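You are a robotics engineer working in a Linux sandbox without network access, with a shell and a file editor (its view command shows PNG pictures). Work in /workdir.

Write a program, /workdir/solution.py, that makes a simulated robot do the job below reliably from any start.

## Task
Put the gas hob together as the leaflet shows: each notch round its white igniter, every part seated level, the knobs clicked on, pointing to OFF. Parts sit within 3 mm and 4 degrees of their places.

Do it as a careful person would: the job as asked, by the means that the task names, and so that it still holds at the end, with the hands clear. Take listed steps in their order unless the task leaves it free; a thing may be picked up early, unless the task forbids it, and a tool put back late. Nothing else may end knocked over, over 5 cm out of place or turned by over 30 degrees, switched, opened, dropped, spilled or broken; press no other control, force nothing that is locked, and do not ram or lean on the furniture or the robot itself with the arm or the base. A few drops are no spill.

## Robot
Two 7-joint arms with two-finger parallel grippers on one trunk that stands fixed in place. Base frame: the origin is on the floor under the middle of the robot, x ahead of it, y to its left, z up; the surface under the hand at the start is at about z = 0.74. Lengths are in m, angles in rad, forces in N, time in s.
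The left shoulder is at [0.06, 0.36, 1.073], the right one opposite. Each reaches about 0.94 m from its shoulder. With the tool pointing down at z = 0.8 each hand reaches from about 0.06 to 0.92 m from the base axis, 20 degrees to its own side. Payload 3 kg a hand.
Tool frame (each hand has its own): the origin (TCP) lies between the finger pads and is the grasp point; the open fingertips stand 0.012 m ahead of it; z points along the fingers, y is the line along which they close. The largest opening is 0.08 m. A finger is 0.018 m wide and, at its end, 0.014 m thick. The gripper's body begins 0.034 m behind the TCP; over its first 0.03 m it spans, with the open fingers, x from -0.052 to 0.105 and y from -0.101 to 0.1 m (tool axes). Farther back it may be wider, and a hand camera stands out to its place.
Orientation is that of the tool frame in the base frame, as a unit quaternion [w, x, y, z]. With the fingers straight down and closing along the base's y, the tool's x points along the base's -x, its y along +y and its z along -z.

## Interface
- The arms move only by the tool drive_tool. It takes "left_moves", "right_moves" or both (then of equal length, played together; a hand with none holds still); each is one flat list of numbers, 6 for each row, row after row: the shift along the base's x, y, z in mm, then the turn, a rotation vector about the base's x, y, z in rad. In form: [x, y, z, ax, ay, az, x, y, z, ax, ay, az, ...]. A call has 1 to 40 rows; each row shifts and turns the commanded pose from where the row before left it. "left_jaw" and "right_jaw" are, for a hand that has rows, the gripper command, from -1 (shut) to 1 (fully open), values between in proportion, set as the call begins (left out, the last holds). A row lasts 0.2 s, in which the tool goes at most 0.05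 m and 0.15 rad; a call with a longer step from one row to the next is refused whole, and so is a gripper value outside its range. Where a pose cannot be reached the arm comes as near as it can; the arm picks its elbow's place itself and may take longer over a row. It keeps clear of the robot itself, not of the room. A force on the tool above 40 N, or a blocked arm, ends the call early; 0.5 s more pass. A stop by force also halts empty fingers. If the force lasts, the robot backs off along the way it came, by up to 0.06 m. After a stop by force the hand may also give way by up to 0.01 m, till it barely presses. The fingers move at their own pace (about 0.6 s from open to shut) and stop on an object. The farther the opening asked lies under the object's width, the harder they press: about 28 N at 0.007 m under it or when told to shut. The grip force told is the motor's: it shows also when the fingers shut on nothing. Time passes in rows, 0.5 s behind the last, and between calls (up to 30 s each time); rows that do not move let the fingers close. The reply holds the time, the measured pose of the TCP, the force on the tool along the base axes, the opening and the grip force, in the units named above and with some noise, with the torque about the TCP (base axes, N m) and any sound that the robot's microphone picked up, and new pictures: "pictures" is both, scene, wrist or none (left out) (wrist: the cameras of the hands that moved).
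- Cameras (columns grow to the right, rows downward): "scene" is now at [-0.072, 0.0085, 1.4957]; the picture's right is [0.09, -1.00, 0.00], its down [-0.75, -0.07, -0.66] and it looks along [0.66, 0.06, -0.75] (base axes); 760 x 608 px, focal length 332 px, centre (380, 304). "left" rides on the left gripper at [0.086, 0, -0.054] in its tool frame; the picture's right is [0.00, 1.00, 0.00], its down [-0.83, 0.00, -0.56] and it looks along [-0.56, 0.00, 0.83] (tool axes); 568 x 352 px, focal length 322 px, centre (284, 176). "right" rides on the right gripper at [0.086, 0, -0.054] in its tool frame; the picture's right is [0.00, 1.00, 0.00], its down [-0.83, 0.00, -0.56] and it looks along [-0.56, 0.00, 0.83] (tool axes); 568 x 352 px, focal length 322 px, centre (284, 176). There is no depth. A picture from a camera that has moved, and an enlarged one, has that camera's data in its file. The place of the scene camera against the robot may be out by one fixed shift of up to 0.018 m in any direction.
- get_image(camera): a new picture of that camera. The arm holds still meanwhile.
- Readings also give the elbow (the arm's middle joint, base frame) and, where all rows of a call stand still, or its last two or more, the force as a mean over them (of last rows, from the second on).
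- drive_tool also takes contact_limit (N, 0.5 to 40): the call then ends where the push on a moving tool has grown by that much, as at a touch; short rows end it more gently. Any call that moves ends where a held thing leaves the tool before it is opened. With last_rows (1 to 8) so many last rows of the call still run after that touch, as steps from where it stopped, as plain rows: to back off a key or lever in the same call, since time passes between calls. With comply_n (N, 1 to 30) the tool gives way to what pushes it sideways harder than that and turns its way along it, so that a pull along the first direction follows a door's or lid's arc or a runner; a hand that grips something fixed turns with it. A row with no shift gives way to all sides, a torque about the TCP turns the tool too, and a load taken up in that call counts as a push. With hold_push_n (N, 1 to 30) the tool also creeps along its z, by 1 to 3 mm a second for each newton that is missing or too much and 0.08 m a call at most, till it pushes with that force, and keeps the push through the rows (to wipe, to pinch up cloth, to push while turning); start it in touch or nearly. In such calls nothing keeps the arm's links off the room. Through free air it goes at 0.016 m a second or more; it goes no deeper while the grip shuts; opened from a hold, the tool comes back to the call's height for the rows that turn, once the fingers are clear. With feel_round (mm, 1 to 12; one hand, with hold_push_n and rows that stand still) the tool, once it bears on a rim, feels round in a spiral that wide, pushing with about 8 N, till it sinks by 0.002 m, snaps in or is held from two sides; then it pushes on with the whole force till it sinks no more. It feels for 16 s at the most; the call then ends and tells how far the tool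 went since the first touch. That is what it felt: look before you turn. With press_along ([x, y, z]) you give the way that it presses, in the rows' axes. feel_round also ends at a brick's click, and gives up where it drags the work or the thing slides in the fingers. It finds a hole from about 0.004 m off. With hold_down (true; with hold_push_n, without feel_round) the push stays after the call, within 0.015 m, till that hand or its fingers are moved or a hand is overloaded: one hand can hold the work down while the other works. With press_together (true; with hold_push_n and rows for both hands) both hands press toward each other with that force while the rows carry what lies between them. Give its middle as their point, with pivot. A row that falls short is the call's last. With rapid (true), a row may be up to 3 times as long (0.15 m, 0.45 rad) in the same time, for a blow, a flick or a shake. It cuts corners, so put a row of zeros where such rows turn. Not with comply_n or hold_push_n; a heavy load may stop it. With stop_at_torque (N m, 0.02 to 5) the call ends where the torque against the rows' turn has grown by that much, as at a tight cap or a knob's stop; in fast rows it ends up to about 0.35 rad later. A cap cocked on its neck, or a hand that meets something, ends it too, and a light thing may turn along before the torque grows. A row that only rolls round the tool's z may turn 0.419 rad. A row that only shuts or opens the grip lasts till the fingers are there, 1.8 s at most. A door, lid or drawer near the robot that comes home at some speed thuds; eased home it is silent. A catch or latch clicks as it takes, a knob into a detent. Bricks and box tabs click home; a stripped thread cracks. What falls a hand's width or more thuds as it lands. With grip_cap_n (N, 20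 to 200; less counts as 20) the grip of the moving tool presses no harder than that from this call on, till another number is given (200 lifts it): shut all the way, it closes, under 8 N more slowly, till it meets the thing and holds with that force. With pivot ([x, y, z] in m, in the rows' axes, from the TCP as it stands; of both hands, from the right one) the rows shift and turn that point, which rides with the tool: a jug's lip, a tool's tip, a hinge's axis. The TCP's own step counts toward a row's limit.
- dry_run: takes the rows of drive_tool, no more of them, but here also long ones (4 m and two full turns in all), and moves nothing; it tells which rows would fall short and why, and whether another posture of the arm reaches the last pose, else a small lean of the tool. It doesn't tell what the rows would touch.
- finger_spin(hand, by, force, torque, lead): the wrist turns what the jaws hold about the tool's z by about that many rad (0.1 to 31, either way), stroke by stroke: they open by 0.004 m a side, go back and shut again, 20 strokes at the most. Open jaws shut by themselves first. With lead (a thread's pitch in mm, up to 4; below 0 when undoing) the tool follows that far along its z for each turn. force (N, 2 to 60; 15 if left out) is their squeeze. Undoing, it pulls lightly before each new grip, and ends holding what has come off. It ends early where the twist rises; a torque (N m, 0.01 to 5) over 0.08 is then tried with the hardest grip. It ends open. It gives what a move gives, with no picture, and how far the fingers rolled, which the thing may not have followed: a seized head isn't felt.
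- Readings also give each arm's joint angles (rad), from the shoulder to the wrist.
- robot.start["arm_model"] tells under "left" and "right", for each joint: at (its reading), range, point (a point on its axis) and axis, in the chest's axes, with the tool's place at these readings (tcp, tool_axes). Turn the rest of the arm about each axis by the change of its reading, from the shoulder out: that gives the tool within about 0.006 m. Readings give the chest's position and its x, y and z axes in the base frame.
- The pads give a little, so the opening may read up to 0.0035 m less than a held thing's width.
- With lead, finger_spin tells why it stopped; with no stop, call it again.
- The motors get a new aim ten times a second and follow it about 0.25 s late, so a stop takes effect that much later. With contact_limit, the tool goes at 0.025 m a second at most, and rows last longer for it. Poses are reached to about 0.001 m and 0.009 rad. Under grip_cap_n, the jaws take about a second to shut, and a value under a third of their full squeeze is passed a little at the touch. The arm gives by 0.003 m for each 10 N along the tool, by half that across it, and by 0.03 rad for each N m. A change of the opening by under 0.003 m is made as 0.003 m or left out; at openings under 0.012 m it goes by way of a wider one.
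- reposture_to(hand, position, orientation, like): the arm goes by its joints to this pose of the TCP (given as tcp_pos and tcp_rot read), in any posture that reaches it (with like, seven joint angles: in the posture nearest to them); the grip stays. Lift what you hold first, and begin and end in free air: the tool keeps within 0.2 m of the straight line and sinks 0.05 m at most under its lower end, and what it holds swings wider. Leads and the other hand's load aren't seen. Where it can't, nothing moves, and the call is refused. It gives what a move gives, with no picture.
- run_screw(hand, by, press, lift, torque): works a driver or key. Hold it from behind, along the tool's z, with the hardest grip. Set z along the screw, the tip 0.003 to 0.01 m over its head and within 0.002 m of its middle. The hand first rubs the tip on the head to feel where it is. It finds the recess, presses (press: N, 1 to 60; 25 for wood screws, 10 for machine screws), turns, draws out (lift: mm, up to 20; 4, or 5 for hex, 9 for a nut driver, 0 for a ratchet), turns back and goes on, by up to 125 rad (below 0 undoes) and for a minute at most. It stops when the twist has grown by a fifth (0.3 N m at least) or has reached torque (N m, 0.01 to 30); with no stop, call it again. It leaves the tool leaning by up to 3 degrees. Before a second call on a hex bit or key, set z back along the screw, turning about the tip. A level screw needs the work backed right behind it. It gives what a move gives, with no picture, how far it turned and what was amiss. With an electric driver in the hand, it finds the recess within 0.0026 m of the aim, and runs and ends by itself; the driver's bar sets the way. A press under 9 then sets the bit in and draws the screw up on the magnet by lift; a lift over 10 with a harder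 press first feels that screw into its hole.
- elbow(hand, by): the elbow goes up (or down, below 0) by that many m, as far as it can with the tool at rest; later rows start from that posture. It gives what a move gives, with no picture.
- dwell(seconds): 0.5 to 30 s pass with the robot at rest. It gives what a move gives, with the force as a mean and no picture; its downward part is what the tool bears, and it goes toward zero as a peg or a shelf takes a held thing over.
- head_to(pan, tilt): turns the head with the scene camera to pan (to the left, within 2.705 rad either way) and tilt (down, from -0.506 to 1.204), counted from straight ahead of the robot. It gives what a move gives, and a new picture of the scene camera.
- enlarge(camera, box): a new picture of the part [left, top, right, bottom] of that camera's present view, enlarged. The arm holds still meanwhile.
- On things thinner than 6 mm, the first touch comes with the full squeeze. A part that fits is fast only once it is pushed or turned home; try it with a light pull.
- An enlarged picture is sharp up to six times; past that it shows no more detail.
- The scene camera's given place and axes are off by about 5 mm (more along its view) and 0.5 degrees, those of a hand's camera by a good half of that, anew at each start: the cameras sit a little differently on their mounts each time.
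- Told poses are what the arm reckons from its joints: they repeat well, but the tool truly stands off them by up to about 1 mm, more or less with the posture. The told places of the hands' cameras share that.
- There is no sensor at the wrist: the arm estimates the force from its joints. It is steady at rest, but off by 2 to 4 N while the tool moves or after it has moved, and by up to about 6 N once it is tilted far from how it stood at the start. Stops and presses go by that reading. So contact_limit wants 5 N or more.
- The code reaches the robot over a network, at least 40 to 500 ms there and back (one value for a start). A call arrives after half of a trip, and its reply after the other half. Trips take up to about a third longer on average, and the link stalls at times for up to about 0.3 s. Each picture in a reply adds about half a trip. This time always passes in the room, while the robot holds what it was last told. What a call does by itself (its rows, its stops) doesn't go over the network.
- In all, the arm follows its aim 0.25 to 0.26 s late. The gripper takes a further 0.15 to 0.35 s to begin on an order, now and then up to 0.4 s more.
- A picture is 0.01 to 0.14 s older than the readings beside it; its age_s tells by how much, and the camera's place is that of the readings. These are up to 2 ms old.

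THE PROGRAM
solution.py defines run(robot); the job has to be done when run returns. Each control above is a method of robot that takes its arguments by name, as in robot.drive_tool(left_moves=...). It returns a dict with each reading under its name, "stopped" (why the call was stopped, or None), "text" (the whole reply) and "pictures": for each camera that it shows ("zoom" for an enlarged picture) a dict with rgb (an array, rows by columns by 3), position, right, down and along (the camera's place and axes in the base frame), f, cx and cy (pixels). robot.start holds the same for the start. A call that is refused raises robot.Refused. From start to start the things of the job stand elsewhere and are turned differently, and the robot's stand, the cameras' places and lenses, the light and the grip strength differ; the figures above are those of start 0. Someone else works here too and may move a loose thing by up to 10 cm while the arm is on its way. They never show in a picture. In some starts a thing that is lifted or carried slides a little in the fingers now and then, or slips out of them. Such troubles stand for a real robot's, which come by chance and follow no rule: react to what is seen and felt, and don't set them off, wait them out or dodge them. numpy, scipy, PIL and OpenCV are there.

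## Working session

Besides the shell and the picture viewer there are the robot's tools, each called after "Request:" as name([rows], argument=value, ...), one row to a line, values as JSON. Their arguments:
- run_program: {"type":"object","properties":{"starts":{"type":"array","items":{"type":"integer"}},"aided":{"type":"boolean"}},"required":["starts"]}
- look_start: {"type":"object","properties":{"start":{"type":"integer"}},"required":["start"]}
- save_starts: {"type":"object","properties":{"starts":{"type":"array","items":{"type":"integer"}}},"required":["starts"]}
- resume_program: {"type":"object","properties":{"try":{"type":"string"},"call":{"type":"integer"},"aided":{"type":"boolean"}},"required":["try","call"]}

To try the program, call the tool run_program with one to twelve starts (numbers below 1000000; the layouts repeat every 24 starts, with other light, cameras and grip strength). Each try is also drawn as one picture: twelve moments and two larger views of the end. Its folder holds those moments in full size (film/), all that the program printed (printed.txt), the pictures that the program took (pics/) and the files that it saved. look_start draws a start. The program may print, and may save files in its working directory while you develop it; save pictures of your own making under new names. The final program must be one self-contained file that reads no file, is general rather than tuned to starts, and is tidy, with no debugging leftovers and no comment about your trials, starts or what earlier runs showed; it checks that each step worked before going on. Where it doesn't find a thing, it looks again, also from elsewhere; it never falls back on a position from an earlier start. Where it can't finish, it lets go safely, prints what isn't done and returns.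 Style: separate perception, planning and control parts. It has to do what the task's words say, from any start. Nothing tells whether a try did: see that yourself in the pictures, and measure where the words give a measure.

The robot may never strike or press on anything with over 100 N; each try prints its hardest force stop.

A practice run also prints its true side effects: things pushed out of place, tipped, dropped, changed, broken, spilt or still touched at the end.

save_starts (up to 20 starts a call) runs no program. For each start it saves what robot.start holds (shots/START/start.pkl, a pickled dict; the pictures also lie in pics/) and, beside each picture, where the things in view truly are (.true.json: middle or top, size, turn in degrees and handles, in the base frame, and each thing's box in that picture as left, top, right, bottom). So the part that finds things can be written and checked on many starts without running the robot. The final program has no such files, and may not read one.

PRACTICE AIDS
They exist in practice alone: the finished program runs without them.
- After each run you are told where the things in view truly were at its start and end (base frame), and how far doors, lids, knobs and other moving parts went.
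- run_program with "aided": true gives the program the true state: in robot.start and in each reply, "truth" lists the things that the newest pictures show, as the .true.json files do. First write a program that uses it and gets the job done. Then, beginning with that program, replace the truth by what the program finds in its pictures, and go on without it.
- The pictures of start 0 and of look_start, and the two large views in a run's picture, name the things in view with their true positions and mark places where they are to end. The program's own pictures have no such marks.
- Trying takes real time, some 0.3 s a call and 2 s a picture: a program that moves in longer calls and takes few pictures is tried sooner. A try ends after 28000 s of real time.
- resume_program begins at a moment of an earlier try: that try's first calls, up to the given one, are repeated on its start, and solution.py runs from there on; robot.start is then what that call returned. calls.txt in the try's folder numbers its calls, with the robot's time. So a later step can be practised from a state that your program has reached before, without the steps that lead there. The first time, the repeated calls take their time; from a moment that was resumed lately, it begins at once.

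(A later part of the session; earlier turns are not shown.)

```bash
cd /workdir; cat src/0_head.py src/1_kit.py
```

```text
"""Puts a three-burner gas hob together in the order of its leaflet.

The file has five parts: the shapes of the kit and of the hand, perception,
planning, control, and the job that ties them together. Lengths are in metres
unless a name or a comment says millimetres; poses are 4 x 4 matrices.
"""
from collections import Counter
from contextlib import suppress
from dataclasses import dataclass
from functools import lru_cache

import cv2
import numpy as np
from scipy import ndimage
from scipy.optimize import least_squares
from scipy.spatial.transform import Rotation
from scipy.stats import qmc

MM = 0.001
DEG = np.pi / 180
FULL, QUARTER = 360 * DEG, 90 * DEG
UP = np.array([0.0, 0.0, 1.0])


def shift(x=0.0, y=0.0, z=0.0):
    pose = np.eye(4)
    pose[:3, 3] = x, y, z
    return pose


def turn(x=0.0, y=0.0, z=0.0):
    pose = np.eye(4)
    pose[:3, :3] = Rotation.from_rotvec([x, y, z]).as_matrix()
    return pose


def inverse(pose):
    return np.linalg.inv(pose)


def apply(poses, points):
    """Points moved by a pose, or by each of many poses."""
    if poses.ndim == 2:
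        return np.asarray(points) @ poses[:3, :3].T + poses[:3, 3]
    return points @ poses[..., :3, :3].swapaxes(-1, -2) + poses[..., None, :3, 3]


def raised(pose, height):
    return shift(z=height) @ pose


def nudged(pose, step):
    """The pose shifted by step[:3] and turned about its origin by step[3:], in base axes."""
    result = turn(*step[3:]) @ pose
    result[:3, 3] = pose[:3, 3] + step[:3]
    return result


def difference(goal, pose):
    """The step that nudges pose onto goal."""
    rotation = Rotation.from_matrix(goal[:3, :3] @ pose[:3, :3].T)
    return np.r_[goal[:3, 3] - pose[:3, 3], rotation.as_rotvec()]


def yaw_of(pose):
    return np.arctan2(pose[1, 0] - pose[0, 1], pose[0, 0] + pose[1, 1])


def tilt_of(pose):
    return np.arccos(np.clip(pose[2, 2], -1, 1))


def levelled(pose):
    return shift(*pose[:3, 3]) @ turn(z=yaw_of(pose))


def distance(a, b):
    """How far apart poses are, seen from above."""
    return np.linalg.norm(a[..., :2, 3] - b[..., :2, 3], axis=-1)


def unit(vectors):
    return vectors / (np.linalg.norm(vectors, axis=-1, keepdims=True) + 1e-12)


def dot(a, b):
    return (a * b).sum(-1, keepdims=True)


def wrapped(angle, period=FULL):
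    return (angle + period / 2) % period - period / 2


def lattice(*ticks):
    return np.stack(np.meshgrid(*ticks), -1).reshape(-1, len(ticks))


def spread_out(poses, rating, gap, count):
    """The poses with the lowest ratings that are at least a gap apart."""
    rating, chosen = np.array(rating, float), []
    while len(chosen) < count and np.isfinite(rating).any():
        chosen.append(poses[rating.argmin()])
        rating[distance(poses, chosen[-1]) < gap] = np.inf
    return chosen


# ---------------------------------------------------------------------------
# Shapes of the kit and of the hand
# ---------------------------------------------------------------------------

class Shape:
    """Solids (boxes and turned bodies) and the edges that show on them; built in mm."""

    def __init__(self):
        self.points = np.zeros((0, 3))
        self.tangents = np.zeros((0, 3))
        self.boxes = []
        self.lathes = []

    def add_edges(self, points, tangents):
        self.points = np.r_[self.points, points * MM]
        self.tangents = np.r_[self.tangents, tangents]
        return self

    def circles(self, *circles, at=(0, 0), gap=0):
        """Circles (radius, height), each broken by a gap of that width on its -x side."""
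        for radius, height in circles:
            count = int(np.clip(4 * radius, 20, 120))
            angle = (np.arange(count) + 0.5) * 2 * np.pi / count
            cos, sin = np.cos(angle), np.sin(angle)
            keep = (cos > 0) | (abs(radius * sin) >= gap / 2)
            points = np.c_[at[0] + radius * cos, at[1] + radius * sin, np.full(count, height)]
            self.add_edges(points[keep], np.c_[-sin, cos, 0 * cos][keep])
        return self

    def line(self, start, end, spacing=2.5):
        start, span = np.array(start, float), np.subtract(end, start)
        length = np.linalg.norm(span)
        count = max(2, round(length / spacing))
        share = (np.arange(count)[:, None] + 0.5) / count
        return self.add_edges(start + share * span, np.tile(span / length, (count, 1)))

    def box(self, low, high):
        self.boxes.append((np.array(low) * MM, np.array(high) * MM, np.eye(4)))
        return self

    def lathe(self, top, bottom=None, at=(0, 0)):
        """A turned body between two outlines of (radius, height), listed from the axis out."""
        top = np.array(top, float) * MM
        bottom = top[[0, -1]] * [1, 0] if bottom is None else np.array(bottom, float) * MM
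        self.lathes.append((np.array(at) * MM, top.T, bottom.T))
        return self

    def repeated(self, yaws):
        """The edges and boxes of this shape, once at each of the turns."""
        shape, turns = Shape(), [turn(z=yaw) for yaw in yaws]
        shape.points = np.concatenate([apply(t, self.points) for t in turns])
        shape.tangents = np.concatenate([apply(t, self.tangents) for t in turns])
        shape.boxes = [(low, high, t @ frame) for t in turns for low, high, frame in self.boxes]
        return shape

    def marked(self, mark):
        """This shape with the edges of another added."""
        shape = Shape().add_edges(self.points / MM, self.tangents)
        shape.boxes, shape.lathes = self.boxes, self.lathes
        return shape.add_edges(mark.points / MM, mark.tangents)

    @property
    def radius(self):
        return np.hypot(*self.points[:, :2].T).max()

    @property
    def height(self):
        return self.points[:, 2].max()

    def span(self, points):
        """The lowest and highest z of the solids over points of the xy plane; infinite if none."""
        lows, highs = [], []
        for low, high, frame in self.boxes:
            local = points @ frame[:2, :2]
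            inside = ((local >= low[:2]) & (local <= high[:2])).all(-1)
            lows.append(np.where(inside, low[2], np.inf))
            highs.append(np.where(inside, high[2], -np.inf))
        for at, top, bottom in self.lathes:
            r = np.linalg.norm(points - at, axis=-1)
            lows.append(np.interp(r, *bottom, left=np.inf, right=np.inf))
            highs.append(np.interp(r, *top, left=-np.inf, right=-np.inf))
        return np.min(lows, axis=0), np.max(highs, axis=0)

    def hides(self, points, eye):
        """Which of the points lie behind a solid as seen from the eye."""
        rays = eye - points
        length = np.linalg.norm(rays, axis=1)
        rays /= length[:, None]
        rays[abs(rays) < 1e-9] = 1e-9
        hidden = np.zeros(len(points), bool)
        for low, high, frame in self.boxes:
            origin, way = points @ frame[:3, :3], rays @ frame[:3, :3] + 1e-12
            a, b = (low + 0.3 * MM - origin) / way, (high - 0.3 * MM - origin) / way
            enter, leave = np.minimum(a, b).max(1), np.maximum(a, b).min(1)
            hidden |= (leave > np.maximum(enter, 0.5 * MM)) & (enter < length)
        for at, top, bottom in self.lathes:
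            a = (bottom[1].min() - points[:, 2]) / rays[:, 2]
            b = (top[1].max() - points[:, 2]) / rays[:, 2]
            enter = np.maximum(np.minimum(a, b), 0.7 * MM)
            leave = np.minimum(np.maximum(a, b), length)
            entry = points[:, :2] + enter[:, None] * rays[:, :2] - at
            near = (leave > enter) & (np.hypot(*entry.T) < top[0, -1] + leave - enter)
            march = enter[near, None] + (leave - enter)[near, None] * np.linspace(0, 1, 20) ** 1.5
            probe = points[near, None] + march[..., None] * rays[near, None]
            r, z = np.hypot(probe[..., 0] - at[0], probe[..., 1] - at[1]), probe[..., 2]
            hidden[near] |= ((z < np.interp(r, *top, left=-1, right=-1) - 0.1 * MM)
                             & (z > np.interp(r, *bottom))).any(1)
        return hidden


TABLE_GUESS = 0.74
WORKTOP = (0.25, -0.8), (1.15, 1.0)
NOTCH = 9.6
PLATE = (208, 218.5, 40)
SEATS = {"wok": (85, 100, 62, 96), "large": (105, -115, 38, 81), "small": (-95, -115, 31, 81)}
SPINDLES = [(-150, 170), (-150, 100), (-150, 30)]
IGNITER_TURN = 11.3 * DEG


def wok_base_shape():
    return (Shape().circles((62, 10.4), (60, 12), gap=NOTCH + 2)
            .circles((39, 18.3), (37.5, 20), (35.5, 20), (15, 24), (10, 24), (15, 12))
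            .lathe([(0, 12), (60, 12), (62, 10.4)])
            .lathe([(35.5, 20), (37.5, 20), (39, 18.3)], [(35.5, 12), (39, 12)])
            .lathe([(9, 23), (10, 24), (15, 24)], [(9, 12), (15, 12)]))


def crown_shape(r):
    return (Shape().circles((r, 8.4), (r - 2, 10), gap=NOTCH + 2)
            .circles((r - 8, 20), (r - 12, 20), (7, 13))
            .lathe([(0, 13), (r - 13, 13), (r - 13, 19), (r - 12, 20), (r - 8, 20),
                    (r - 8, 10), (r - 2, 10), (r, 8.4)]))


def notch_shape(radius, height):
    """The sides of the rim notch that takes the igniter; it opens towards -x."""
    shape, half = Shape(), NOTCH / 2
    mouth = -np.sqrt(radius ** 2 - half ** 2)
    for y in (-half, half):
        shape.line((7.3 - radius, y, height), (mouth + 2, y, height), 0.4)
        shape.line((mouth + 2, y, height), (mouth, y, height - 1.6), 0.7)
        shape.line((mouth, y, 0.5), (mouth, y, height - 2), 1.2)
    return shape


def flame_ring_shape():
    return (Shape().circles((54, 16), (54, 0), (41, 16))
            .lathe([(40, 15), (41, 16), (54, 16)]))


def inner_crown_shape():
    return (Shape().circles((19, 19), (19, 8), (13, 19))
            .lathe([(0, 13), (12, 13), (12, 18), (13, 19), (19, 19)], [(0, 8), (19, 8)]))


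def ring_cap_shape():
    return (Shape().circles((56, 9), (56, 5), (54, 11), (37, 11), (35, 9))
            .lathe([(35, 9), (37, 11), (54, 11), (56, 9)], [(35, 0), (40, 0), (40, 5), (56, 5)]))


def cap_shape(r):
    return (Shape().circles((r, 9), (r, 5))
            .lathe([(0, 12), (r / 2, 11.3), (r - 2, 9.7), (r, 9)], [(0, 5), (r, 5)]))


def bezel_shape():
    return (Shape().circles((23, 0), (23, 7), (22.2, 8), (9.25, 8))
            .lathe([(9.25, 8), (22.2, 8), (23, 7)]))


def knob_shape():
    return (Shape().circles((19, 0), (17.4, 20.5), (16, 22.5))
            .lathe([(0, 22.5), (16, 22.5), (17.4, 20.5), (19, 0)]))


def pointer_shape():
    """The white line on a knob; it points towards +x."""
    shape = Shape()
    for y in (-1.4, 1.4):
        shape.line((2, y, 22.8), (16.5, y, 22.8), 0.7)
    return shape


def support_shape(half, tip):
    """A square frame on four feet, with an arm that reaches in from each side."""
    shape, outer, inner = Shape(), half + 3.8, half - 3.8
    for x in (outer, inner):
        for z in (9.5, 17):
            shape.line((x, -x, z), (x, x, z), 4)
    for y in (-3.35, 3.35):
        shape.line((tip, y, 55), (half + 3, y, 55))
        shape.line((tip, y, 48), (inner, y, 48))
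        shape.line((half + 3, y, 17), (half + 3, y, 55))
        shape.line((inner, y, 17), (inner, y, 48))
    shape.line((tip, -3.35, 55), (tip, 3.35, 55), 1.5)
    shape.box((inner, -outer, 9.5), (outer, outer, 17))
    shape.box((tip, -3.35, 48), (half + 3, 3.35, 55))
    shape.box((inner, -3.35, 16), (half + 3, 3.35, 49))
    shape.box((half - 5, half - 5, 0), (half + 5, half + 5, 10))
    return shape.repeated(QUARTER * np.arange(4))


def coffee_ring_shape():
    """The slots on its underside lie along x and y."""
    return Shape().circles((40.6, 12), (36, 12)).lathe([(36, 12), (40.6, 12), (41, 11.4)])


def spoke_shape():
    """The spokes of the coffee ring, halfway between its slots."""
    shape = Shape()
    for y in (-1.8, 1.8):
        shape.line(*apply(turn(z=45 * DEG), [(11.2, y, 12), (36, y, 12)]), 1.5)
    return shape.repeated(QUARTER * np.arange(4))


def hob_shape():
    """The hob, with its origin in the middle of the plate's top and the knobs towards -x."""
    shape, (x, y, depth) = Shape(), PLATE
    for sign in (-1, 1):
        shape.line((sign * x, -y, 0), (sign * x, y, 0), 6)
        shape.line((-x, sign * y, 0), (x, sign * y, 0), 6)
    shape.box((-x, -y, -depth), (x, y, 0))
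    for x, y, r, half in SEATS.values():
        shape.circles((r - 4.75, 0), (r - 9, 8.1), (r - 10.4, 9.6), (r - 14, 9.6),
                      (r - 17.9, 2.9), at=(x, y))
        shape.lathe([(0, 2.9), (r - 17.9, 2.9), (r - 14, 9.6), (r - 10.4, 9.6), (r - 9, 8.1),
                     (r - 4.75, 0)], at=(x, y))
        shape.lathe([(0, 18.3), (2.5, 18.3)], at=(x - (r - 3.5) * np.cos(IGNITER_TURN),
                                                  y - (r - 3.5) * np.sin(IGNITER_TURN)))
        for at in [(x + dx, y + dy) for dx in (-half, half) for dy in (-half, half)]:
            shape.circles((6.4, 3), (8.4, 2), (8.4, 0), at=at)
            shape.lathe([(6.4, 3), (7.5, 3), (8.4, 2)], at=at)
    for x, y in SPINDLES:
        shape.circles((8.3, 0), (8.3, 5.4), (6.9, 6.9), (2.8, 20.6), at=(x, y))
        shape.circles((2.9, 0), at=(x + 31, y))
        shape.lathe([(0, 21.6), (2.8, 20.6), (3, 6.9), (6.9, 6.9), (8.3, 5.4)], at=(x, y))
    return shape


def leaflet_shape():
    """The leaflet on its folded stand, with its origin in the middle of its lower edge."""
    shape, corners = Shape(), [(0, 211, 0), (0, -211, 0), (148, -211, 263), (148, 211, 263)]
    for k in range(4):
        shape.line(corners[k - 1], corners[k], 8)
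    for x in range(0, 148, 15):
        shape.box((x + 1, -211, 0), (300 - x, 211, (x + 15) * 263 / 148))
    return shape


def hand_shape(opening):
    """The fingers and the gripper's body in the tool frame, as they block the view."""
    shape, half = Shape().box((-22, -102, -100), (22, 102, -34)), opening / MM / 2
    for side in (-1, 1):
        for width, thickness, back, front in ((9.7, 15, -8, 12.7), (11, 20, -18, -6),
                                              (12, 27, -35, -16)):
            near, far = sorted((side * (half - 0.5), side * (half + thickness)))
            shape.box((-width, near, back), (width, far, front))
    return shape


HOB, LEAFLET = hob_shape(), leaflet_shape()


@dataclass(frozen=True, eq=False)
class Grip:
    """A way to hold a kind of part; lengths in mm."""
    width: float            # the opening that holds it
    free: float             # the opening that clears it; less than width where the fingers spread
    tips: float             # the height of the fingertips over its foot
    offset: float = 0       # from its axis to the TCP, along the closing line
    step: float = 15 * DEG  # between the ways round the axis that it can be taken
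    lean: float = 45 * DEG  # the most that the tool may lean about the closing line


@dataclass(frozen=True, eq=False)
class Kind:
    name: str
    shape: Shape
    tone: str               # black, grey, brass or mirror
    face: tuple             # radius and height (mm) where that tone shows
    grips: list             # the surest first
    period: float = 0       # the turn after which it looks the same; 0 for any
    mark: Shape = None      # what shows the turn of a round part

    @property
    def square(self):
        return bool(self.period) and self.mark is None


WOK_BASE = Kind("wok burner base", wok_base_shape(), "grey", (48, 12),
                [Grip(30, 36, 14, lean=15 * DEG)], FULL, notch_shape(62, 12))
LARGE_CROWN = Kind("large burner crown", crown_shape(38), "grey", (28, 20),
                   [Grip(60, 72, 12)], FULL, notch_shape(38, 10))
SMALL_CROWN = Kind("small burner crown", crown_shape(31), "grey", (21, 20),
                   [Grip(46, 58, 12)], FULL, notch_shape(31, 10))
FLAME_RING = Kind("brass flame ring", flame_ring_shape(), "brass", (47.5, 16),
                  [Grip(14.5, 26, 2, offset=47), Grip(14.5, 24, 9, offset=47, lean=8 * DEG)])
INNER_CROWN = Kind("brass inner crown", inner_crown_shape(), "brass", (16, 19),
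                   [Grip(38, 47, 8.5)])
RING_CAP = Kind("black ring cap", ring_cap_shape(), "black", (45.5, 11),
                [Grip(21.5, 34, 1.5, offset=45, lean=30 * DEG),
                 Grip(21.5, 25, 2, offset=45, lean=15 * DEG)])
WOK_CAP = Kind("wok burner cap", cap_shape(21), "black", (14, 11),
               [Grip(42, 52, 1.5), Grip(42, 50, 4.5, lean=8 * DEG)])
LARGE_CAP = Kind("large burner cap", cap_shape(34), "black", (26, 10.5), [Grip(68, 80, 1.5)])
SMALL_CAP = Kind("small burner cap", cap_shape(27), "black", (20, 10.5), [Grip(54, 66, 1.5)])
BEZEL = Kind("knob bezel", bezel_shape(), "mirror", (16, 8), [Grip(45.5, 56, 1.5)])
KNOB = Kind("control knob", knob_shape(), "black", (10, 22.5),
            [Grip(36.5, 48, 7)], FULL, pointer_shape())
LARGE_SUPPORT = Kind("large pan support", support_shape(96, 29.7), "black", (60, 55),
                     [Grip(34.5, 22, 46, step=QUARTER, lean=30 * DEG)], QUARTER)
SMALL_SUPPORT = Kind("small pan support", support_shape(81, 20), "black", (50, 55),
                     [Grip(14.5, 4, 44, step=QUARTER, lean=30 * DEG)], QUARTER)
COFFEE_RING = Kind("coffee pot ring", coffee_ring_shape(), "mirror", (38.3, 12),
                   [Grip(6, 16, 1.5, offset=38.3, step=QUARTER, lean=30 * DEG),
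                    Grip(6, 16, 6.5, offset=38.3, step=QUARTER, lean=8 * DEG)],
                   QUARTER, spoke_shape())


@dataclass(frozen=True, eq=False)
class Place:
    """Where a part belongs: its pose on the hob, and the place of the part that locates it."""
    name: str
    kind: Kind
    pose: np.ndarray
    base: "Place" = None


def leaflet_steps():
    """The places, in the order in which the leaflet fills them."""
    def on_hob(name, kind, at, height, yaw=0.0):
        return Place(name, kind, shift(at[0] * MM, at[1] * MM, height * MM) @ turn(z=yaw))

    def on(base, kind, height):
        return Place(kind.name, kind, base.pose @ shift(z=height * MM), base)

    wok, large, small = [on_hob(kind.name, kind, SEATS[seat], 2, IGNITER_TURN) for seat, kind
                         in zip(SEATS, (WOK_BASE, LARGE_CROWN, SMALL_CROWN))]
    ring, inner = on(wok, FLAME_RING, 12), on(wok, INNER_CROWN, 16)
    caps = [on(ring, RING_CAP, 11), on(inner, WOK_CAP, 14),
            on(large, LARGE_CAP, 14), on(small, SMALL_CAP, 14)]
    sides = list(zip(("left", "middle", "right"), SPINDLES))
    bezels = [on_hob(f"{side} bezel", BEZEL, at, 0) for side, at in sides]
    knobs = [on_hob(f"{side} knob", KNOB, at, 8) for side, at in sides]
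    supports = [on_hob(f"pan support of the {seat} burner", kind, SEATS[seat], 0) for seat, kind
                in zip(SEATS, (LARGE_SUPPORT, SMALL_SUPPORT, SMALL_SUPPORT))]
    return [wok, large, small, ring, inner, *caps, *bezels, *knobs, *supports,
            on(supports[-1], COFFEE_RING, 49)]


PLACES = leaflet_steps()
KINDS = list(dict.fromkeys(place.kind for place in PLACES))
```

```bash
cd /workdir; cat src/2_perception.py
```

```text
# ---------------------------------------------------------------------------
# Perception
# ---------------------------------------------------------------------------

SPREAD = np.r_[np.zeros((1, 6)), 2 * qmc.Halton(6, scramble=False).random(4000)[1:] - 1]


class View:
    """A picture and its camera; mount is the camera's true pose in its told frame."""

    def __init__(self, picture, mount, screens=()):
        u, _, vt = np.linalg.svd(np.c_[picture["right"], picture["down"], picture["along"]])
        self.told = shift(*picture["position"])
        self.told[:3, :3] = u @ vt
        self.pose = self.told @ mount
        self.f = picture["f"]
        self.centre = np.array([picture["cx"], picture["cy"]]) - 0.5
        self.rgb = picture["rgb"]
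        self.size = np.array(self.rgb.shape[1::-1])
        self.screens = list(screens)
        self.log = np.log(cv2.GaussianBlur(self.rgb.astype(np.float32), (0, 0), 0.8) + 20)
        self.slope = [cv2.Sobel(self.log, -1, 1 - k, k, scale=1 / 8) for k in (0, 1)]
        self.grain = float(np.median(np.linalg.norm(self.slope[0][::3, ::3], axis=-1)))

    @property
    def eye(self):
        return self.pose[:3, 3]

    def project(self, points):
        """The pixels and depths of points."""
        local = (points - self.eye) @ self.pose[:3, :3]
        depth = np.maximum(local[..., 2], 1e-3)
        return self.centre + self.f * local[..., :2] / depth[..., None], depth

    def frames(self, pixels, border=2):
        return ((pixels >= border) & (pixels < self.size - 1 - border)).all(-1)

    def sees(self, points, screens=()):
        """Which points are in the picture and behind none of the (shape, pose) screens."""
        seen = self.frames(self.project(points)[0])
        for shape, pose in [*screens, *self.screens]:
            back = inverse(pose)
            seen[seen] = ~shape.hides(apply(back, points[seen]), apply(back, self.eye))
        return seen


def sample(image, pixels):
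    pixels = pixels.astype(np.float32)
    return cv2.remap(image, pixels[..., 0], pixels[..., 1], cv2.INTER_LINEAR,
                     borderMode=cv2.BORDER_REPLICATE)


class EdgeProbe:
    """The picture's edges near those of a shape, searched square to each of the latter."""

    def __init__(self, view, shape, pose, screens, span):
        points = apply(pose, shape.points)
        self.seen = view.sees(points, [(shape, pose), *screens])
        points = points[self.seen]
        pixels, depth = view.project(points)
        ahead = points + 0.1 * MM * shape.tangents[self.seen] @ pose[:3, :3].T
        along = view.project(ahead)[0] - pixels
        along /= np.linalg.norm(along, axis=1, keepdims=True) + 1e-12
        across = along[:, ::-1] * [1, -1]
        self.pixel = depth / view.f
        slant = ((pixels - view.centre) * across).sum(1) / view.f
        normal = np.c_[across, -slant] @ view.pose[:3, :3].T
        self.jacobian = np.c_[normal, np.cross(points - pose[:3, 3], normal)]
        self.offsets = np.zeros((len(points), 0))
        self.weights = np.zeros((len(points), 0))
        if len(points):
            self.find_edges(view, pixels, along, across, span)

    def find_edges(self, view, pixels, along, across, span):
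        reach = int(np.clip(span / np.median(self.pixel), 3, 150)) + 1
        line = pixels[:, None] + np.arange(-reach, reach + 1)[:, None] * across[:, None]
        gx, gy = [sum(sample(slope, line + k * along[:, None]) for k in (-1.5, 0, 1.5)) / 3
                  for slope in view.slope]
        square, askew = [np.linalg.norm(gx * way[:, None, :1] + gy * way[:, None, 1:], axis=-1)
                         for way in (across, along)]
        left, middle, right = square[:, :-2], square[:, 1:-1], square[:, 2:]
        strength = np.maximum(middle - 1.5 * askew[:, 1:-1] - 1.5 * view.grain, 0)
        strength *= (middle > left) & (middle >= right) & view.frames(line[:, 1:-1])
        fraction = 0.5 * (right - left) / np.maximum(2 * middle - left - right, 1e-9)
        best = np.argsort(-strength, axis=1)[:, :8]
        place = best + 1 - reach + np.take_along_axis(fraction.clip(-0.5, 0.5), best, 1)
        strength = np.take_along_axis(strength, best, 1)
        self.offsets = place * self.pixel[:, None]
        self.weights = strength / (strength + 0.01 + 2 * view.grain)

    def affinity(self, step, width):
        """How well each found edge matches its model edge, once that has moved by step."""
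        miss = self.offsets - (self.jacobian @ step)[:, None]
        width = np.maximum(width, 0.8 * self.pixel)[:, None]
        return self.weights * np.exp(-0.5 * (miss / width) ** 2), miss, width

    def scores(self, steps, width):
        """The summed match for each of many steps."""
        if not self.offsets.size:
            return np.zeros(len(steps))
        moves = self.jacobian @ steps.T
        pitch = width / 2
        count = int(abs(moves).max() / pitch) + 2
        miss = self.offsets[:, :, None] - np.arange(-count, count + 1) * pitch
        width = np.maximum(width, 0.8 * self.pixel)[:, None, None]
        table = (self.weights[:, :, None] * np.exp(-0.5 * (miss / width) ** 2)).max(1)
        return np.take_along_axis(table, np.rint(moves / pitch).astype(int) + count, 1).sum(0)


@dataclass
class Fit:
    pose: np.ndarray
    quality: float
    share: float
    turn_seen: bool = True


def descend(probes, step, drift, freedom, widths):
    """Improves a step so that the probes match better; drift is what has been moved before."""
    for width in np.repeat(widths, 5):
        normal, pull = np.diag(freedom ** -2.0), -(drift + step) / freedom ** 2
        for probe in probes:
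            match, miss, blur = probe.affinity(step, width)
            match *= 0.2 / (match.sum(1, keepdims=True) + 0.3) / blur ** 2
            normal += probe.jacobian.T @ (probe.jacobian * match.sum(1)[:, None])
            pull += probe.jacobian.T @ (match * miss).sum(1)
        step = step + np.linalg.solve(normal, pull)
    return step


def fit(shape, pose, views, freedom, screens=()):
    """Moves the pose until the shape's edges lie on those in the views.

    freedom gives, for each of the six ways to move (base axes), by how much the given pose
    is apt to be off; twice that is searched. The quality tells how well the visible edges
    matched, the share how many are visible.
    """
    freedom = np.maximum(freedom, 1e-7)
    travel = 2 * freedom * [1, 1, 1, *[shape.radius] * 3]
    width = 0.3 * MM
    while np.prod(1 + 1.3 * travel / width) > len(SPREAD):
        width *= 1.1
    probes = [EdgeProbe(view, shape, pose, screens, np.linalg.norm(travel)) for view in views]
    steps = 2 * freedom * SPREAD
    score = sum(probe.scores(steps, width) for probe in probes)
    fits = []
    for _ in range(5):
        step = steps[score.argmax()]
        score[abs((steps - step) * travel / (2 * freedom)).max(1) < 2 * width] = -1
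        step = descend(probes, step, np.zeros(6), freedom, (width, width / 2))
        fits.append(polish(shape, nudged(pose, step), pose, views, freedom, screens, width))
    return max(fits, key=lambda one: one.quality * np.sqrt(one.share) * (
        1 - 0.01 * np.sum((difference(one.pose, pose) / freedom) ** 2)))


def polish(shape, pose, first, views, freedom, screens, width):
    probes = [EdgeProbe(view, shape, pose, screens, 2 * width) for view in views]
    step = descend(probes, np.zeros(6), difference(pose, first), freedom,
                   np.geomspace(width / 2, 0.12 * MM, 3))
    match = np.concatenate([probe.affinity(step, 0.3 * MM)[0].max(1, initial=0)
                            for probe in probes])
    share = np.any([probe.seen for probe in probes], axis=0).mean()
    return Fit(nudged(pose, step), float(match.mean()) if len(match) else 0.0, float(share))


class EdgeMap:
    """The edges of some views, laid out on level planes over a rectangle (low to high)."""

    def __init__(self, views, low, high, pitch):
        self.views, self.pitch = views, pitch
        ticks = [np.arange(low[k], high[k], pitch) for k in (0, 1)]
        self.cells = np.stack(np.meshgrid(*ticks, 0.0, indexing="ij"), -1)[:, :, 0]
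        self.images = []
        for view in views:
            pixel = np.linalg.norm(self.cells.mean((0, 1)) + TABLE_GUESS * UP - view.eye) / view.f
            self.images.append(cv2.GaussianBlur(view.log, (0, 0), 0.3 * pitch / pixel))
        self.layers = {}

    def layer(self, z):
        """Edge strength times the cosine and the sine of twice the edge's direction."""
        key = round(z / self.pitch * 2)
        if key not in self.layers:
            field, count = np.zeros((*self.cells.shape[:2], 2), np.float32), 0
            for view, image in zip(self.views, self.images):
                pixels = view.project(self.cells + z * UP)[0]
                gx, gy = np.gradient(sample(image, pixels), axis=(0, 1))
                xx, yy, xy = (gx * gx).sum(-1), (gy * gy).sum(-1), (gx * gy).sum(-1)
                inside = view.frames(pixels, 4)[..., None]
                field += inside * np.stack([yy - xx, -2 * xy], -1) / (xx + yy + 0.005)[..., None]
                count = count + inside
            field /= np.maximum(count, 1)
            self.layers[key] = cv2.split(cv2.GaussianBlur(field, (0, 0), 0.6))
        return self.layers[key]

    @staticmethod
    def outline(shape):
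        """The points and tangents of the level edges that show from above."""
        used = (abs(shape.tangents[:, 2]) < 0.5) & ~shape.hides(shape.points, 5 * UP)
        return shape.points[used], shape.tangents[used]

    def match(self, shape, poses):
        """How well the edges match the shape at each of the poses."""
        points, tangents = (part[::len(part) // 150 + 1] for part in self.outline(shape))
        ways = tangents @ poses[:, :3, :3].swapaxes(1, 2)
        angle = 2 * np.arctan2(ways[..., 1], ways[..., 0])
        i, j, k = np.rint((apply(poses, points) - self.cells[0, 0]) / self.pitch).astype(int).T
        stack = np.array([self.layer(level * self.pitch) for level in range(k.min(), k.max() + 1)])
        field = stack[k - k.min(), :, i.clip(0, stack.shape[2] - 1), j.clip(0, stack.shape[3] - 1)]
        return (field[..., 0] * np.cos(angle.T) + field[..., 1] * np.sin(angle.T)).mean(0)

    def response(self, shape, z, yaw):
        """For each cell, how well the edges match the shape if it stood there."""
        points, tangents = (apply(turn(z=yaw), part) for part in self.outline(shape))
        angle = 2 * np.arctan2(tangents[:, 1], tangents[:, 0])
        cells = np.rint(points / self.pitch).astype(int)
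        half, total = abs(cells[:, :2]).max(), 0
        for level in np.unique(cells[:, 2]):
            here = cells[:, 2] == level
            for field, weights in zip(self.layer(z + level * self.pitch),
                                      (np.cos(angle), np.sin(angle))):
                kernel = np.zeros((2 * half + 1, 2 * half + 1), np.float32)
                np.add.at(kernel, tuple(cells[here, :2].T + half), weights[here])
                total += cv2.filter2D(field, -1, kernel, borderType=cv2.BORDER_CONSTANT)
        return total / len(points)

    def candidates(self, shape, z, yaws, count):
        """The likeliest poses of a shape that stands level at height z."""
        responses = np.array([self.response(shape, z, yaw) for yaw in yaws])
        best = responses.max(0)
        peaks = np.argwhere((best == ndimage.maximum_filter(best, 15)) & (best > 0.08))
        peaks = sorted(map(tuple, peaks), key=lambda cell: -best[cell])[:count]
        return [shift(*self.cells[i, j, :2], z) @ turn(z=yaws[responses[:, i, j].argmax()])
                for i, j in peaks]


def freedom_of(across, height, tilt, yaw):
    """The freedom of a fit, from mm and degrees."""
    return np.array([across * MM, across * MM, height * MM, tilt * DEG, tilt * DEG, yaw * DEG])


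def has_tone(kind, pose, views):
    """Whether the top face of a part there has the colour of its kind, or is out of sight."""
    angle = np.arange(16) * (kind.period if kind.square else FULL / 16)
    radius, height = np.array(kind.face) * MM
    points = apply(pose, np.c_[radius * np.cos(angle), radius * np.sin(angle), 0 * angle + height])
    colours = np.concatenate([sample(view.log, view.project(points)[0][None])[0, view.sees(points)]
                              for view in views])
    if len(colours) < 2 or kind.tone == "mirror":
        return True
    red, _, blue = np.median(colours, axis=0)
    return red - blue > 0.6 if kind.tone == "brass" else red - blue < 0.45


def read_turn(kind, pose, views, screens):
    """The pose turned so that the part's mark lies on the one in the views, or None."""
    yaws = np.arange(-kind.period / 2, kind.period / 2, 1.5 * DEG)
    marks, left = kind.mark.repeated(yaws), kind.mark.points[:, 1] > 0
    score = np.zeros(len(yaws))
    for view in views:
        probe = EdgeProbe(view, marks, pose, [(kind.shape, pose), *screens], 1.5 * MM)
        match = np.zeros(len(marks.points))
        match[probe.seen] = probe.affinity(np.zeros(6), 0.6 * MM)[0].max(1, initial=0)
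        match = match.reshape(len(yaws), -1)
        score = np.maximum(score, np.sqrt(match[:, left].mean(1) * match[:, ~left].mean(1)))
    score -= np.median(score)
    best = score.argmax()
    rival = score[abs(wrapped(yaws - yaws[best], kind.period)) > 25 * DEG].max()
    return pose @ turn(z=yaws[best]) if score[best] > max(0.15, 1.3 * rival) else None


def measure(kind, pose, views, screens, *freedoms):
    """Fits a part to the views, with its turn where that shows.

    Of the freedoms, a later and looser one counts only where it gives a clearly better fit.
    """
    found = None
    for freedom in freedoms:
        one = fit(kind.shape, pose, views, freedom * [1, 1, 1, 1, 1, kind.square], screens)
        if found is None or one.quality > 1.1 * found.quality + 0.02:
            found = one
    if found.share < 0.12 or not has_tone(kind, found.pose, views):
        found.quality = 0.0
    if kind.mark is not None and found.quality > 0.2:
        turned = read_turn(kind, found.pose, views, screens)
        found.turn_seen = turned is not None
        if found.turn_seen:
            found.pose = polish(kind.shape.marked(kind.mark), turned, turned, views,
                                freedom_of(0.3, 0.1, 0.1, 3), screens, 1.5 * MM).pose
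    return found


def find_hob(views):
    """The hob's pose as the views have it, which may be some cm off, or None."""
    edges = EdgeMap(views, *WORKTOP, 6 * MM)
    found = [fit(HOB, pose, views, freedom_of(10, 12, 0.5, 1))
             for pose in edges.candidates(HOB, TABLE_GUESS + PLATE[2] * MM,
                                          np.arange(-45, 46, 2.5) * DEG, 2)]
    best = max(found, key=lambda one: one.quality, default=None)
    if best is None or best.quality < 0.3:
        return None
    return fit(HOB, best.pose, views, freedom_of(3, 3, 0.4, 0.4)).pose


def find_leaflet(views, hob):
    """The leaflet's pose; if it doesn't show, it is taken to stand right behind the hob."""
    behind, screens = hob @ shift(PLATE[0] * MM, 0, -PLATE[2] * MM), [(HOB, hob)]
    best = max((fit(LEAFLET, behind @ shift(0.1) @ turn(z=yaw * DEG), views,
                    freedom_of(65, 1, 0.2, 3), screens) for yaw in range(-24, 25, 12)),
               key=lambda one: one.quality)
    best = fit(LEAFLET, best.pose, views, freedom_of(6, 2, 0.3, 1), screens)
    return levelled(best.pose) if best.quality > 0.5 else behind @ shift(0.02)


def find_parts(world, kinds, views, low, high):
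    """Adds to the world the missing parts of these kinds that stand in the rectangle."""
    fine, coarse = EdgeMap(views, low, high, 2 * MM), EdgeMap(views, low, high, 5 * MM)
    for kind in sorted(kinds, key=lambda kind: -kind.shape.radius):
        edges, yaws = (coarse, np.arange(-45, 45, 3) * DEG) if kind.square else (fine, [0.0])
        freedom = freedom_of(edges.pitch / MM, 0.7, 0.2, 1.5)
        for level in (world.table, world.hob[2, 3]):
            if not world.missing(kind):
                break
            found = [measure(kind, pose, views, world.solids(near=pose), freedom)
                     for pose in edges.candidates(kind.shape, level, yaws, 12)
                     if world.has_room(kind, pose)]
            for one in sorted(found, key=lambda one: -one.quality):
                if (one.quality > 0.45 and one.share > 0.2 and world.missing(kind)
                        and world.has_room(kind, one.pose)):
                    world.parts.append(Part(kind, one.pose))


def find_fallen(world, lost, views, radius):
    """Looks round where a part was lost for it, lying any way on whatever is there."""
    kind, centre = lost.kind, lost.pose[:2, 3]
    pitch, yaws = (6 * MM, np.arange(0, 90, 6) * DEG) if kind.square else (3 * MM, [0.0])
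    spots = lattice(*[np.arange(-radius, radius, pitch)] * 2)
    spots = centre + spots[np.hypot(*spots.T) < radius]
    relief = Relief(world)
    poses = np.concatenate([relief.resting(kind.shape, spots, yaw) for yaw in yaws])
    margin = radius + kind.shape.radius
    match = EdgeMap(views, centre - margin, centre + margin, pitch).match(kind.shape, poses)
    guesses = spread_out(poses, -match, 3 * pitch, 8) + [
        world.hob @ place.pose for place in PLACES
        if place.kind is kind and distance(world.hob @ place.pose, lost.pose) < radius]
    found = [measure(kind, pose, views, world.solids(near=pose),
                     freedom_of(pitch / MM, 3.5, 0.2 / kind.shape.radius, 3)) for pose in guesses]
    found = [one for one in found if not any(
        np.linalg.norm(difference(part.pose, one.pose)[:3]) < 8 * MM for part in world.parts)]
    best = max(found, key=lambda one: one.quality, default=None)
    if best is None:
        return None
    best = measure(kind, best.pose, views, world.solids(near=best.pose), freedom_of(2, 2, 3, 1))
    return best.pose if best.quality > 0.38 else None


def solve_mount(views, hob, spot, plate_height):
    """A hand camera's mount and the hob's pose, from views of one spot of the plate.

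    The views are from different turns of the wrist; the plate's height was felt.
    """
    fits = [fit(HOB, hob, [view], freedom_of(5, 5, 0.3, 0.3)) for view in views]
    fits = [fit(HOB, one.pose, [view], freedom_of(1.5, 1.5, 0.3, 0.3))
            for one, view in zip(fits, views)]
    seen = [(view.told, inverse(view.pose) @ one.pose @ spot)
            for one, view in zip(fits, views) if one.quality > 0.25]

    def poses(x):
        return nudged(np.eye(4), x[:6]), nudged(hob @ spot, x[6:])

    def errors(x):
        mount, site = poses(x)
        misses = [difference(told @ mount @ local, site) / freedom_of(0.15, 0.15, 0.1, 0.1)
                  for told, local in seen]
        return np.r_[np.concatenate(misses), x[:6] / freedom_of(4, 4, 0.3, 0.3),
                     site[2, :2] / (0.15 * DEG), (site[2, 3] - plate_height) / (0.2 * MM)]

    if len(seen) < 2:
        return None
    mount, site = poses(least_squares(errors, np.zeros(12), x_scale=0.01).x)
    return mount, levelled(site) @ inverse(spot)


@dataclass(eq=False)
class Part:
    kind: Kind
    pose: np.ndarray
    place: Place = None


class World:
    """What is known of the hob, the leaflet and the parts."""

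    def __init__(self, hob, leaflet):
        self.hob, self.leaflet, self.parts, self.lost = hob, leaflet, [], []

    @property
    def table(self):
        return self.hob[2, 3] - PLATE[2] * MM

    def missing(self, kind):
        return (sum(place.kind is kind for place in PLACES)
                - sum(part.kind is kind for part in self.parts))

    def part_at(self, place):
        return next((part for part in self.parts if part.place is place), None)

    def lose(self, part):
        """Notes that a part isn't where it was thought to be."""
        if part in self.parts:
            self.parts.remove(part)
            self.lost.append(part)

    def solids(self, *without, near=None):
        """The (shape, pose) of everything, or of what is near enough to hide a thing."""
        parts = [(part.kind.shape, part.pose) for part in self.parts if part not in without
                 and (near is None or distance(part.pose, near) < 0.25)]
        return [(HOB, self.hob), *parts] + [(LEAFLET, self.leaflet)] * (near is None)

    def has_room(self, kind, pose):
        """Whether a loose part could stand there, on the plate or on the table."""
        local = abs(apply(inverse(self.hob), pose[:3, 3]))
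        on_plate = (local[:2] < np.array(PLATE[:2]) * MM).all()
        return on_plate == (local[2] < PLATE[2] / 2 * MM) and all(
            distance(part.pose, pose) > 0.6 * (kind.shape.radius + part.kind.shape.radius)
            for part in self.parts)


@lru_cache
def top_image(shape):
    half = int(shape.radius / MM) + 120 * (shape is LEAFLET) + 8
    ticks = np.arange(-half, half + 1) * MM
    top = shape.span(np.stack(np.meshgrid(ticks, ticks), -1))[1]
    return np.maximum(top, -1).astype(np.float32)


@lru_cache
def footprint(shape):
    """Points under a part, on the plane of its foot."""
    ticks = np.arange(-150, 151, 6) * MM
    points = lattice(ticks, ticks, [0.0])
    outline = cv2.convexHull((shape.points[:, :2] / MM).astype(np.float32))
    inside = [cv2.pointPolygonTest(outline, tuple(point[:2] / MM), True) > -2 for point in points]
    return points[inside]


@lru_cache
def underside(shape):
    """Points on the faces that a part can come to rest on."""
    ticks = np.arange(-150, 151, 4) * MM
    points = lattice(ticks, ticks)
    points = np.c_[points, shape.span(points)[0]]
    levels = [points[points[:, 2].round(3) == z] for z in np.unique(points[:, 2].round(3))[:-1]]
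    return np.concatenate([level[::len(level) // 90 + 1] for level in levels])


class Relief:
    """The height of the things on the table, in cells of a millimetre."""

    LOW, SIZE = np.array([0.0, -1.1]), (1500, 2400)

    def __init__(self, world, *without):
        height = np.full(self.SIZE[::-1], world.table, np.float32)
        for shape, pose in world.solids(*without):
            image = top_image(shape)
            half = len(image) // 2
            warp = cv2.getRotationMatrix2D((half, half), -np.degrees(yaw_of(pose)), 1)
            top = cv2.warpAffine(image, warp, image.shape, flags=cv2.INTER_NEAREST, borderValue=-1)
            x, y = np.rint((pose[:2, 3] - self.LOW) / MM).astype(int) - half
            window = height[y:y + len(top), x:x + len(top)]
            foot = pose[2, 3] + shape.radius * np.sin(tilt_of(pose))
            np.maximum(window, top[:len(window), :window.shape[1]] + foot, out=window)
        self.maps = {margin: cv2.dilate(height, cv2.getStructuringElement(
            cv2.MORPH_ELLIPSE, (2 * margin + 1,) * 2)) for margin in (0, 4, 10)}

    def heights(self, points, margin):
        """The height of the highest thing within margin mm of each point."""
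        cells = np.rint((points[..., :2] - self.LOW) / MM).astype(int)
        cells = cells.clip(0, np.array(self.SIZE) - 1)
        return self.maps[margin][cells[..., 1], cells[..., 0]]

    def clearance(self, poses, points, margin):
        """For each pose, how high its points pass over all that is within margin mm of them."""
        placed = apply(poses, points)
        return (placed[..., 2] - self.heights(placed, margin)).min(-1)

    def resting(self, shape, spots, yaw):
        """For each spot, the pose in which a shape lies lowest with its middle over that spot."""
        tilts = lattice(*[np.sinh(np.linspace(-2, 2, 13)) * 11 * DEG] * 2)
        turns = np.array([turn(*tilt) @ turn(z=yaw) for tilt in tilts])
        poses = np.array([shift(*spot) for spot in spots])
        depth = np.array([self.clearance(poses @ one, underside(shape), 0) for one in turns])
        poses = poses @ turns[depth.argmax(0)]
        poses[:, 2, 3] = -depth.max(0)
        return poses
```

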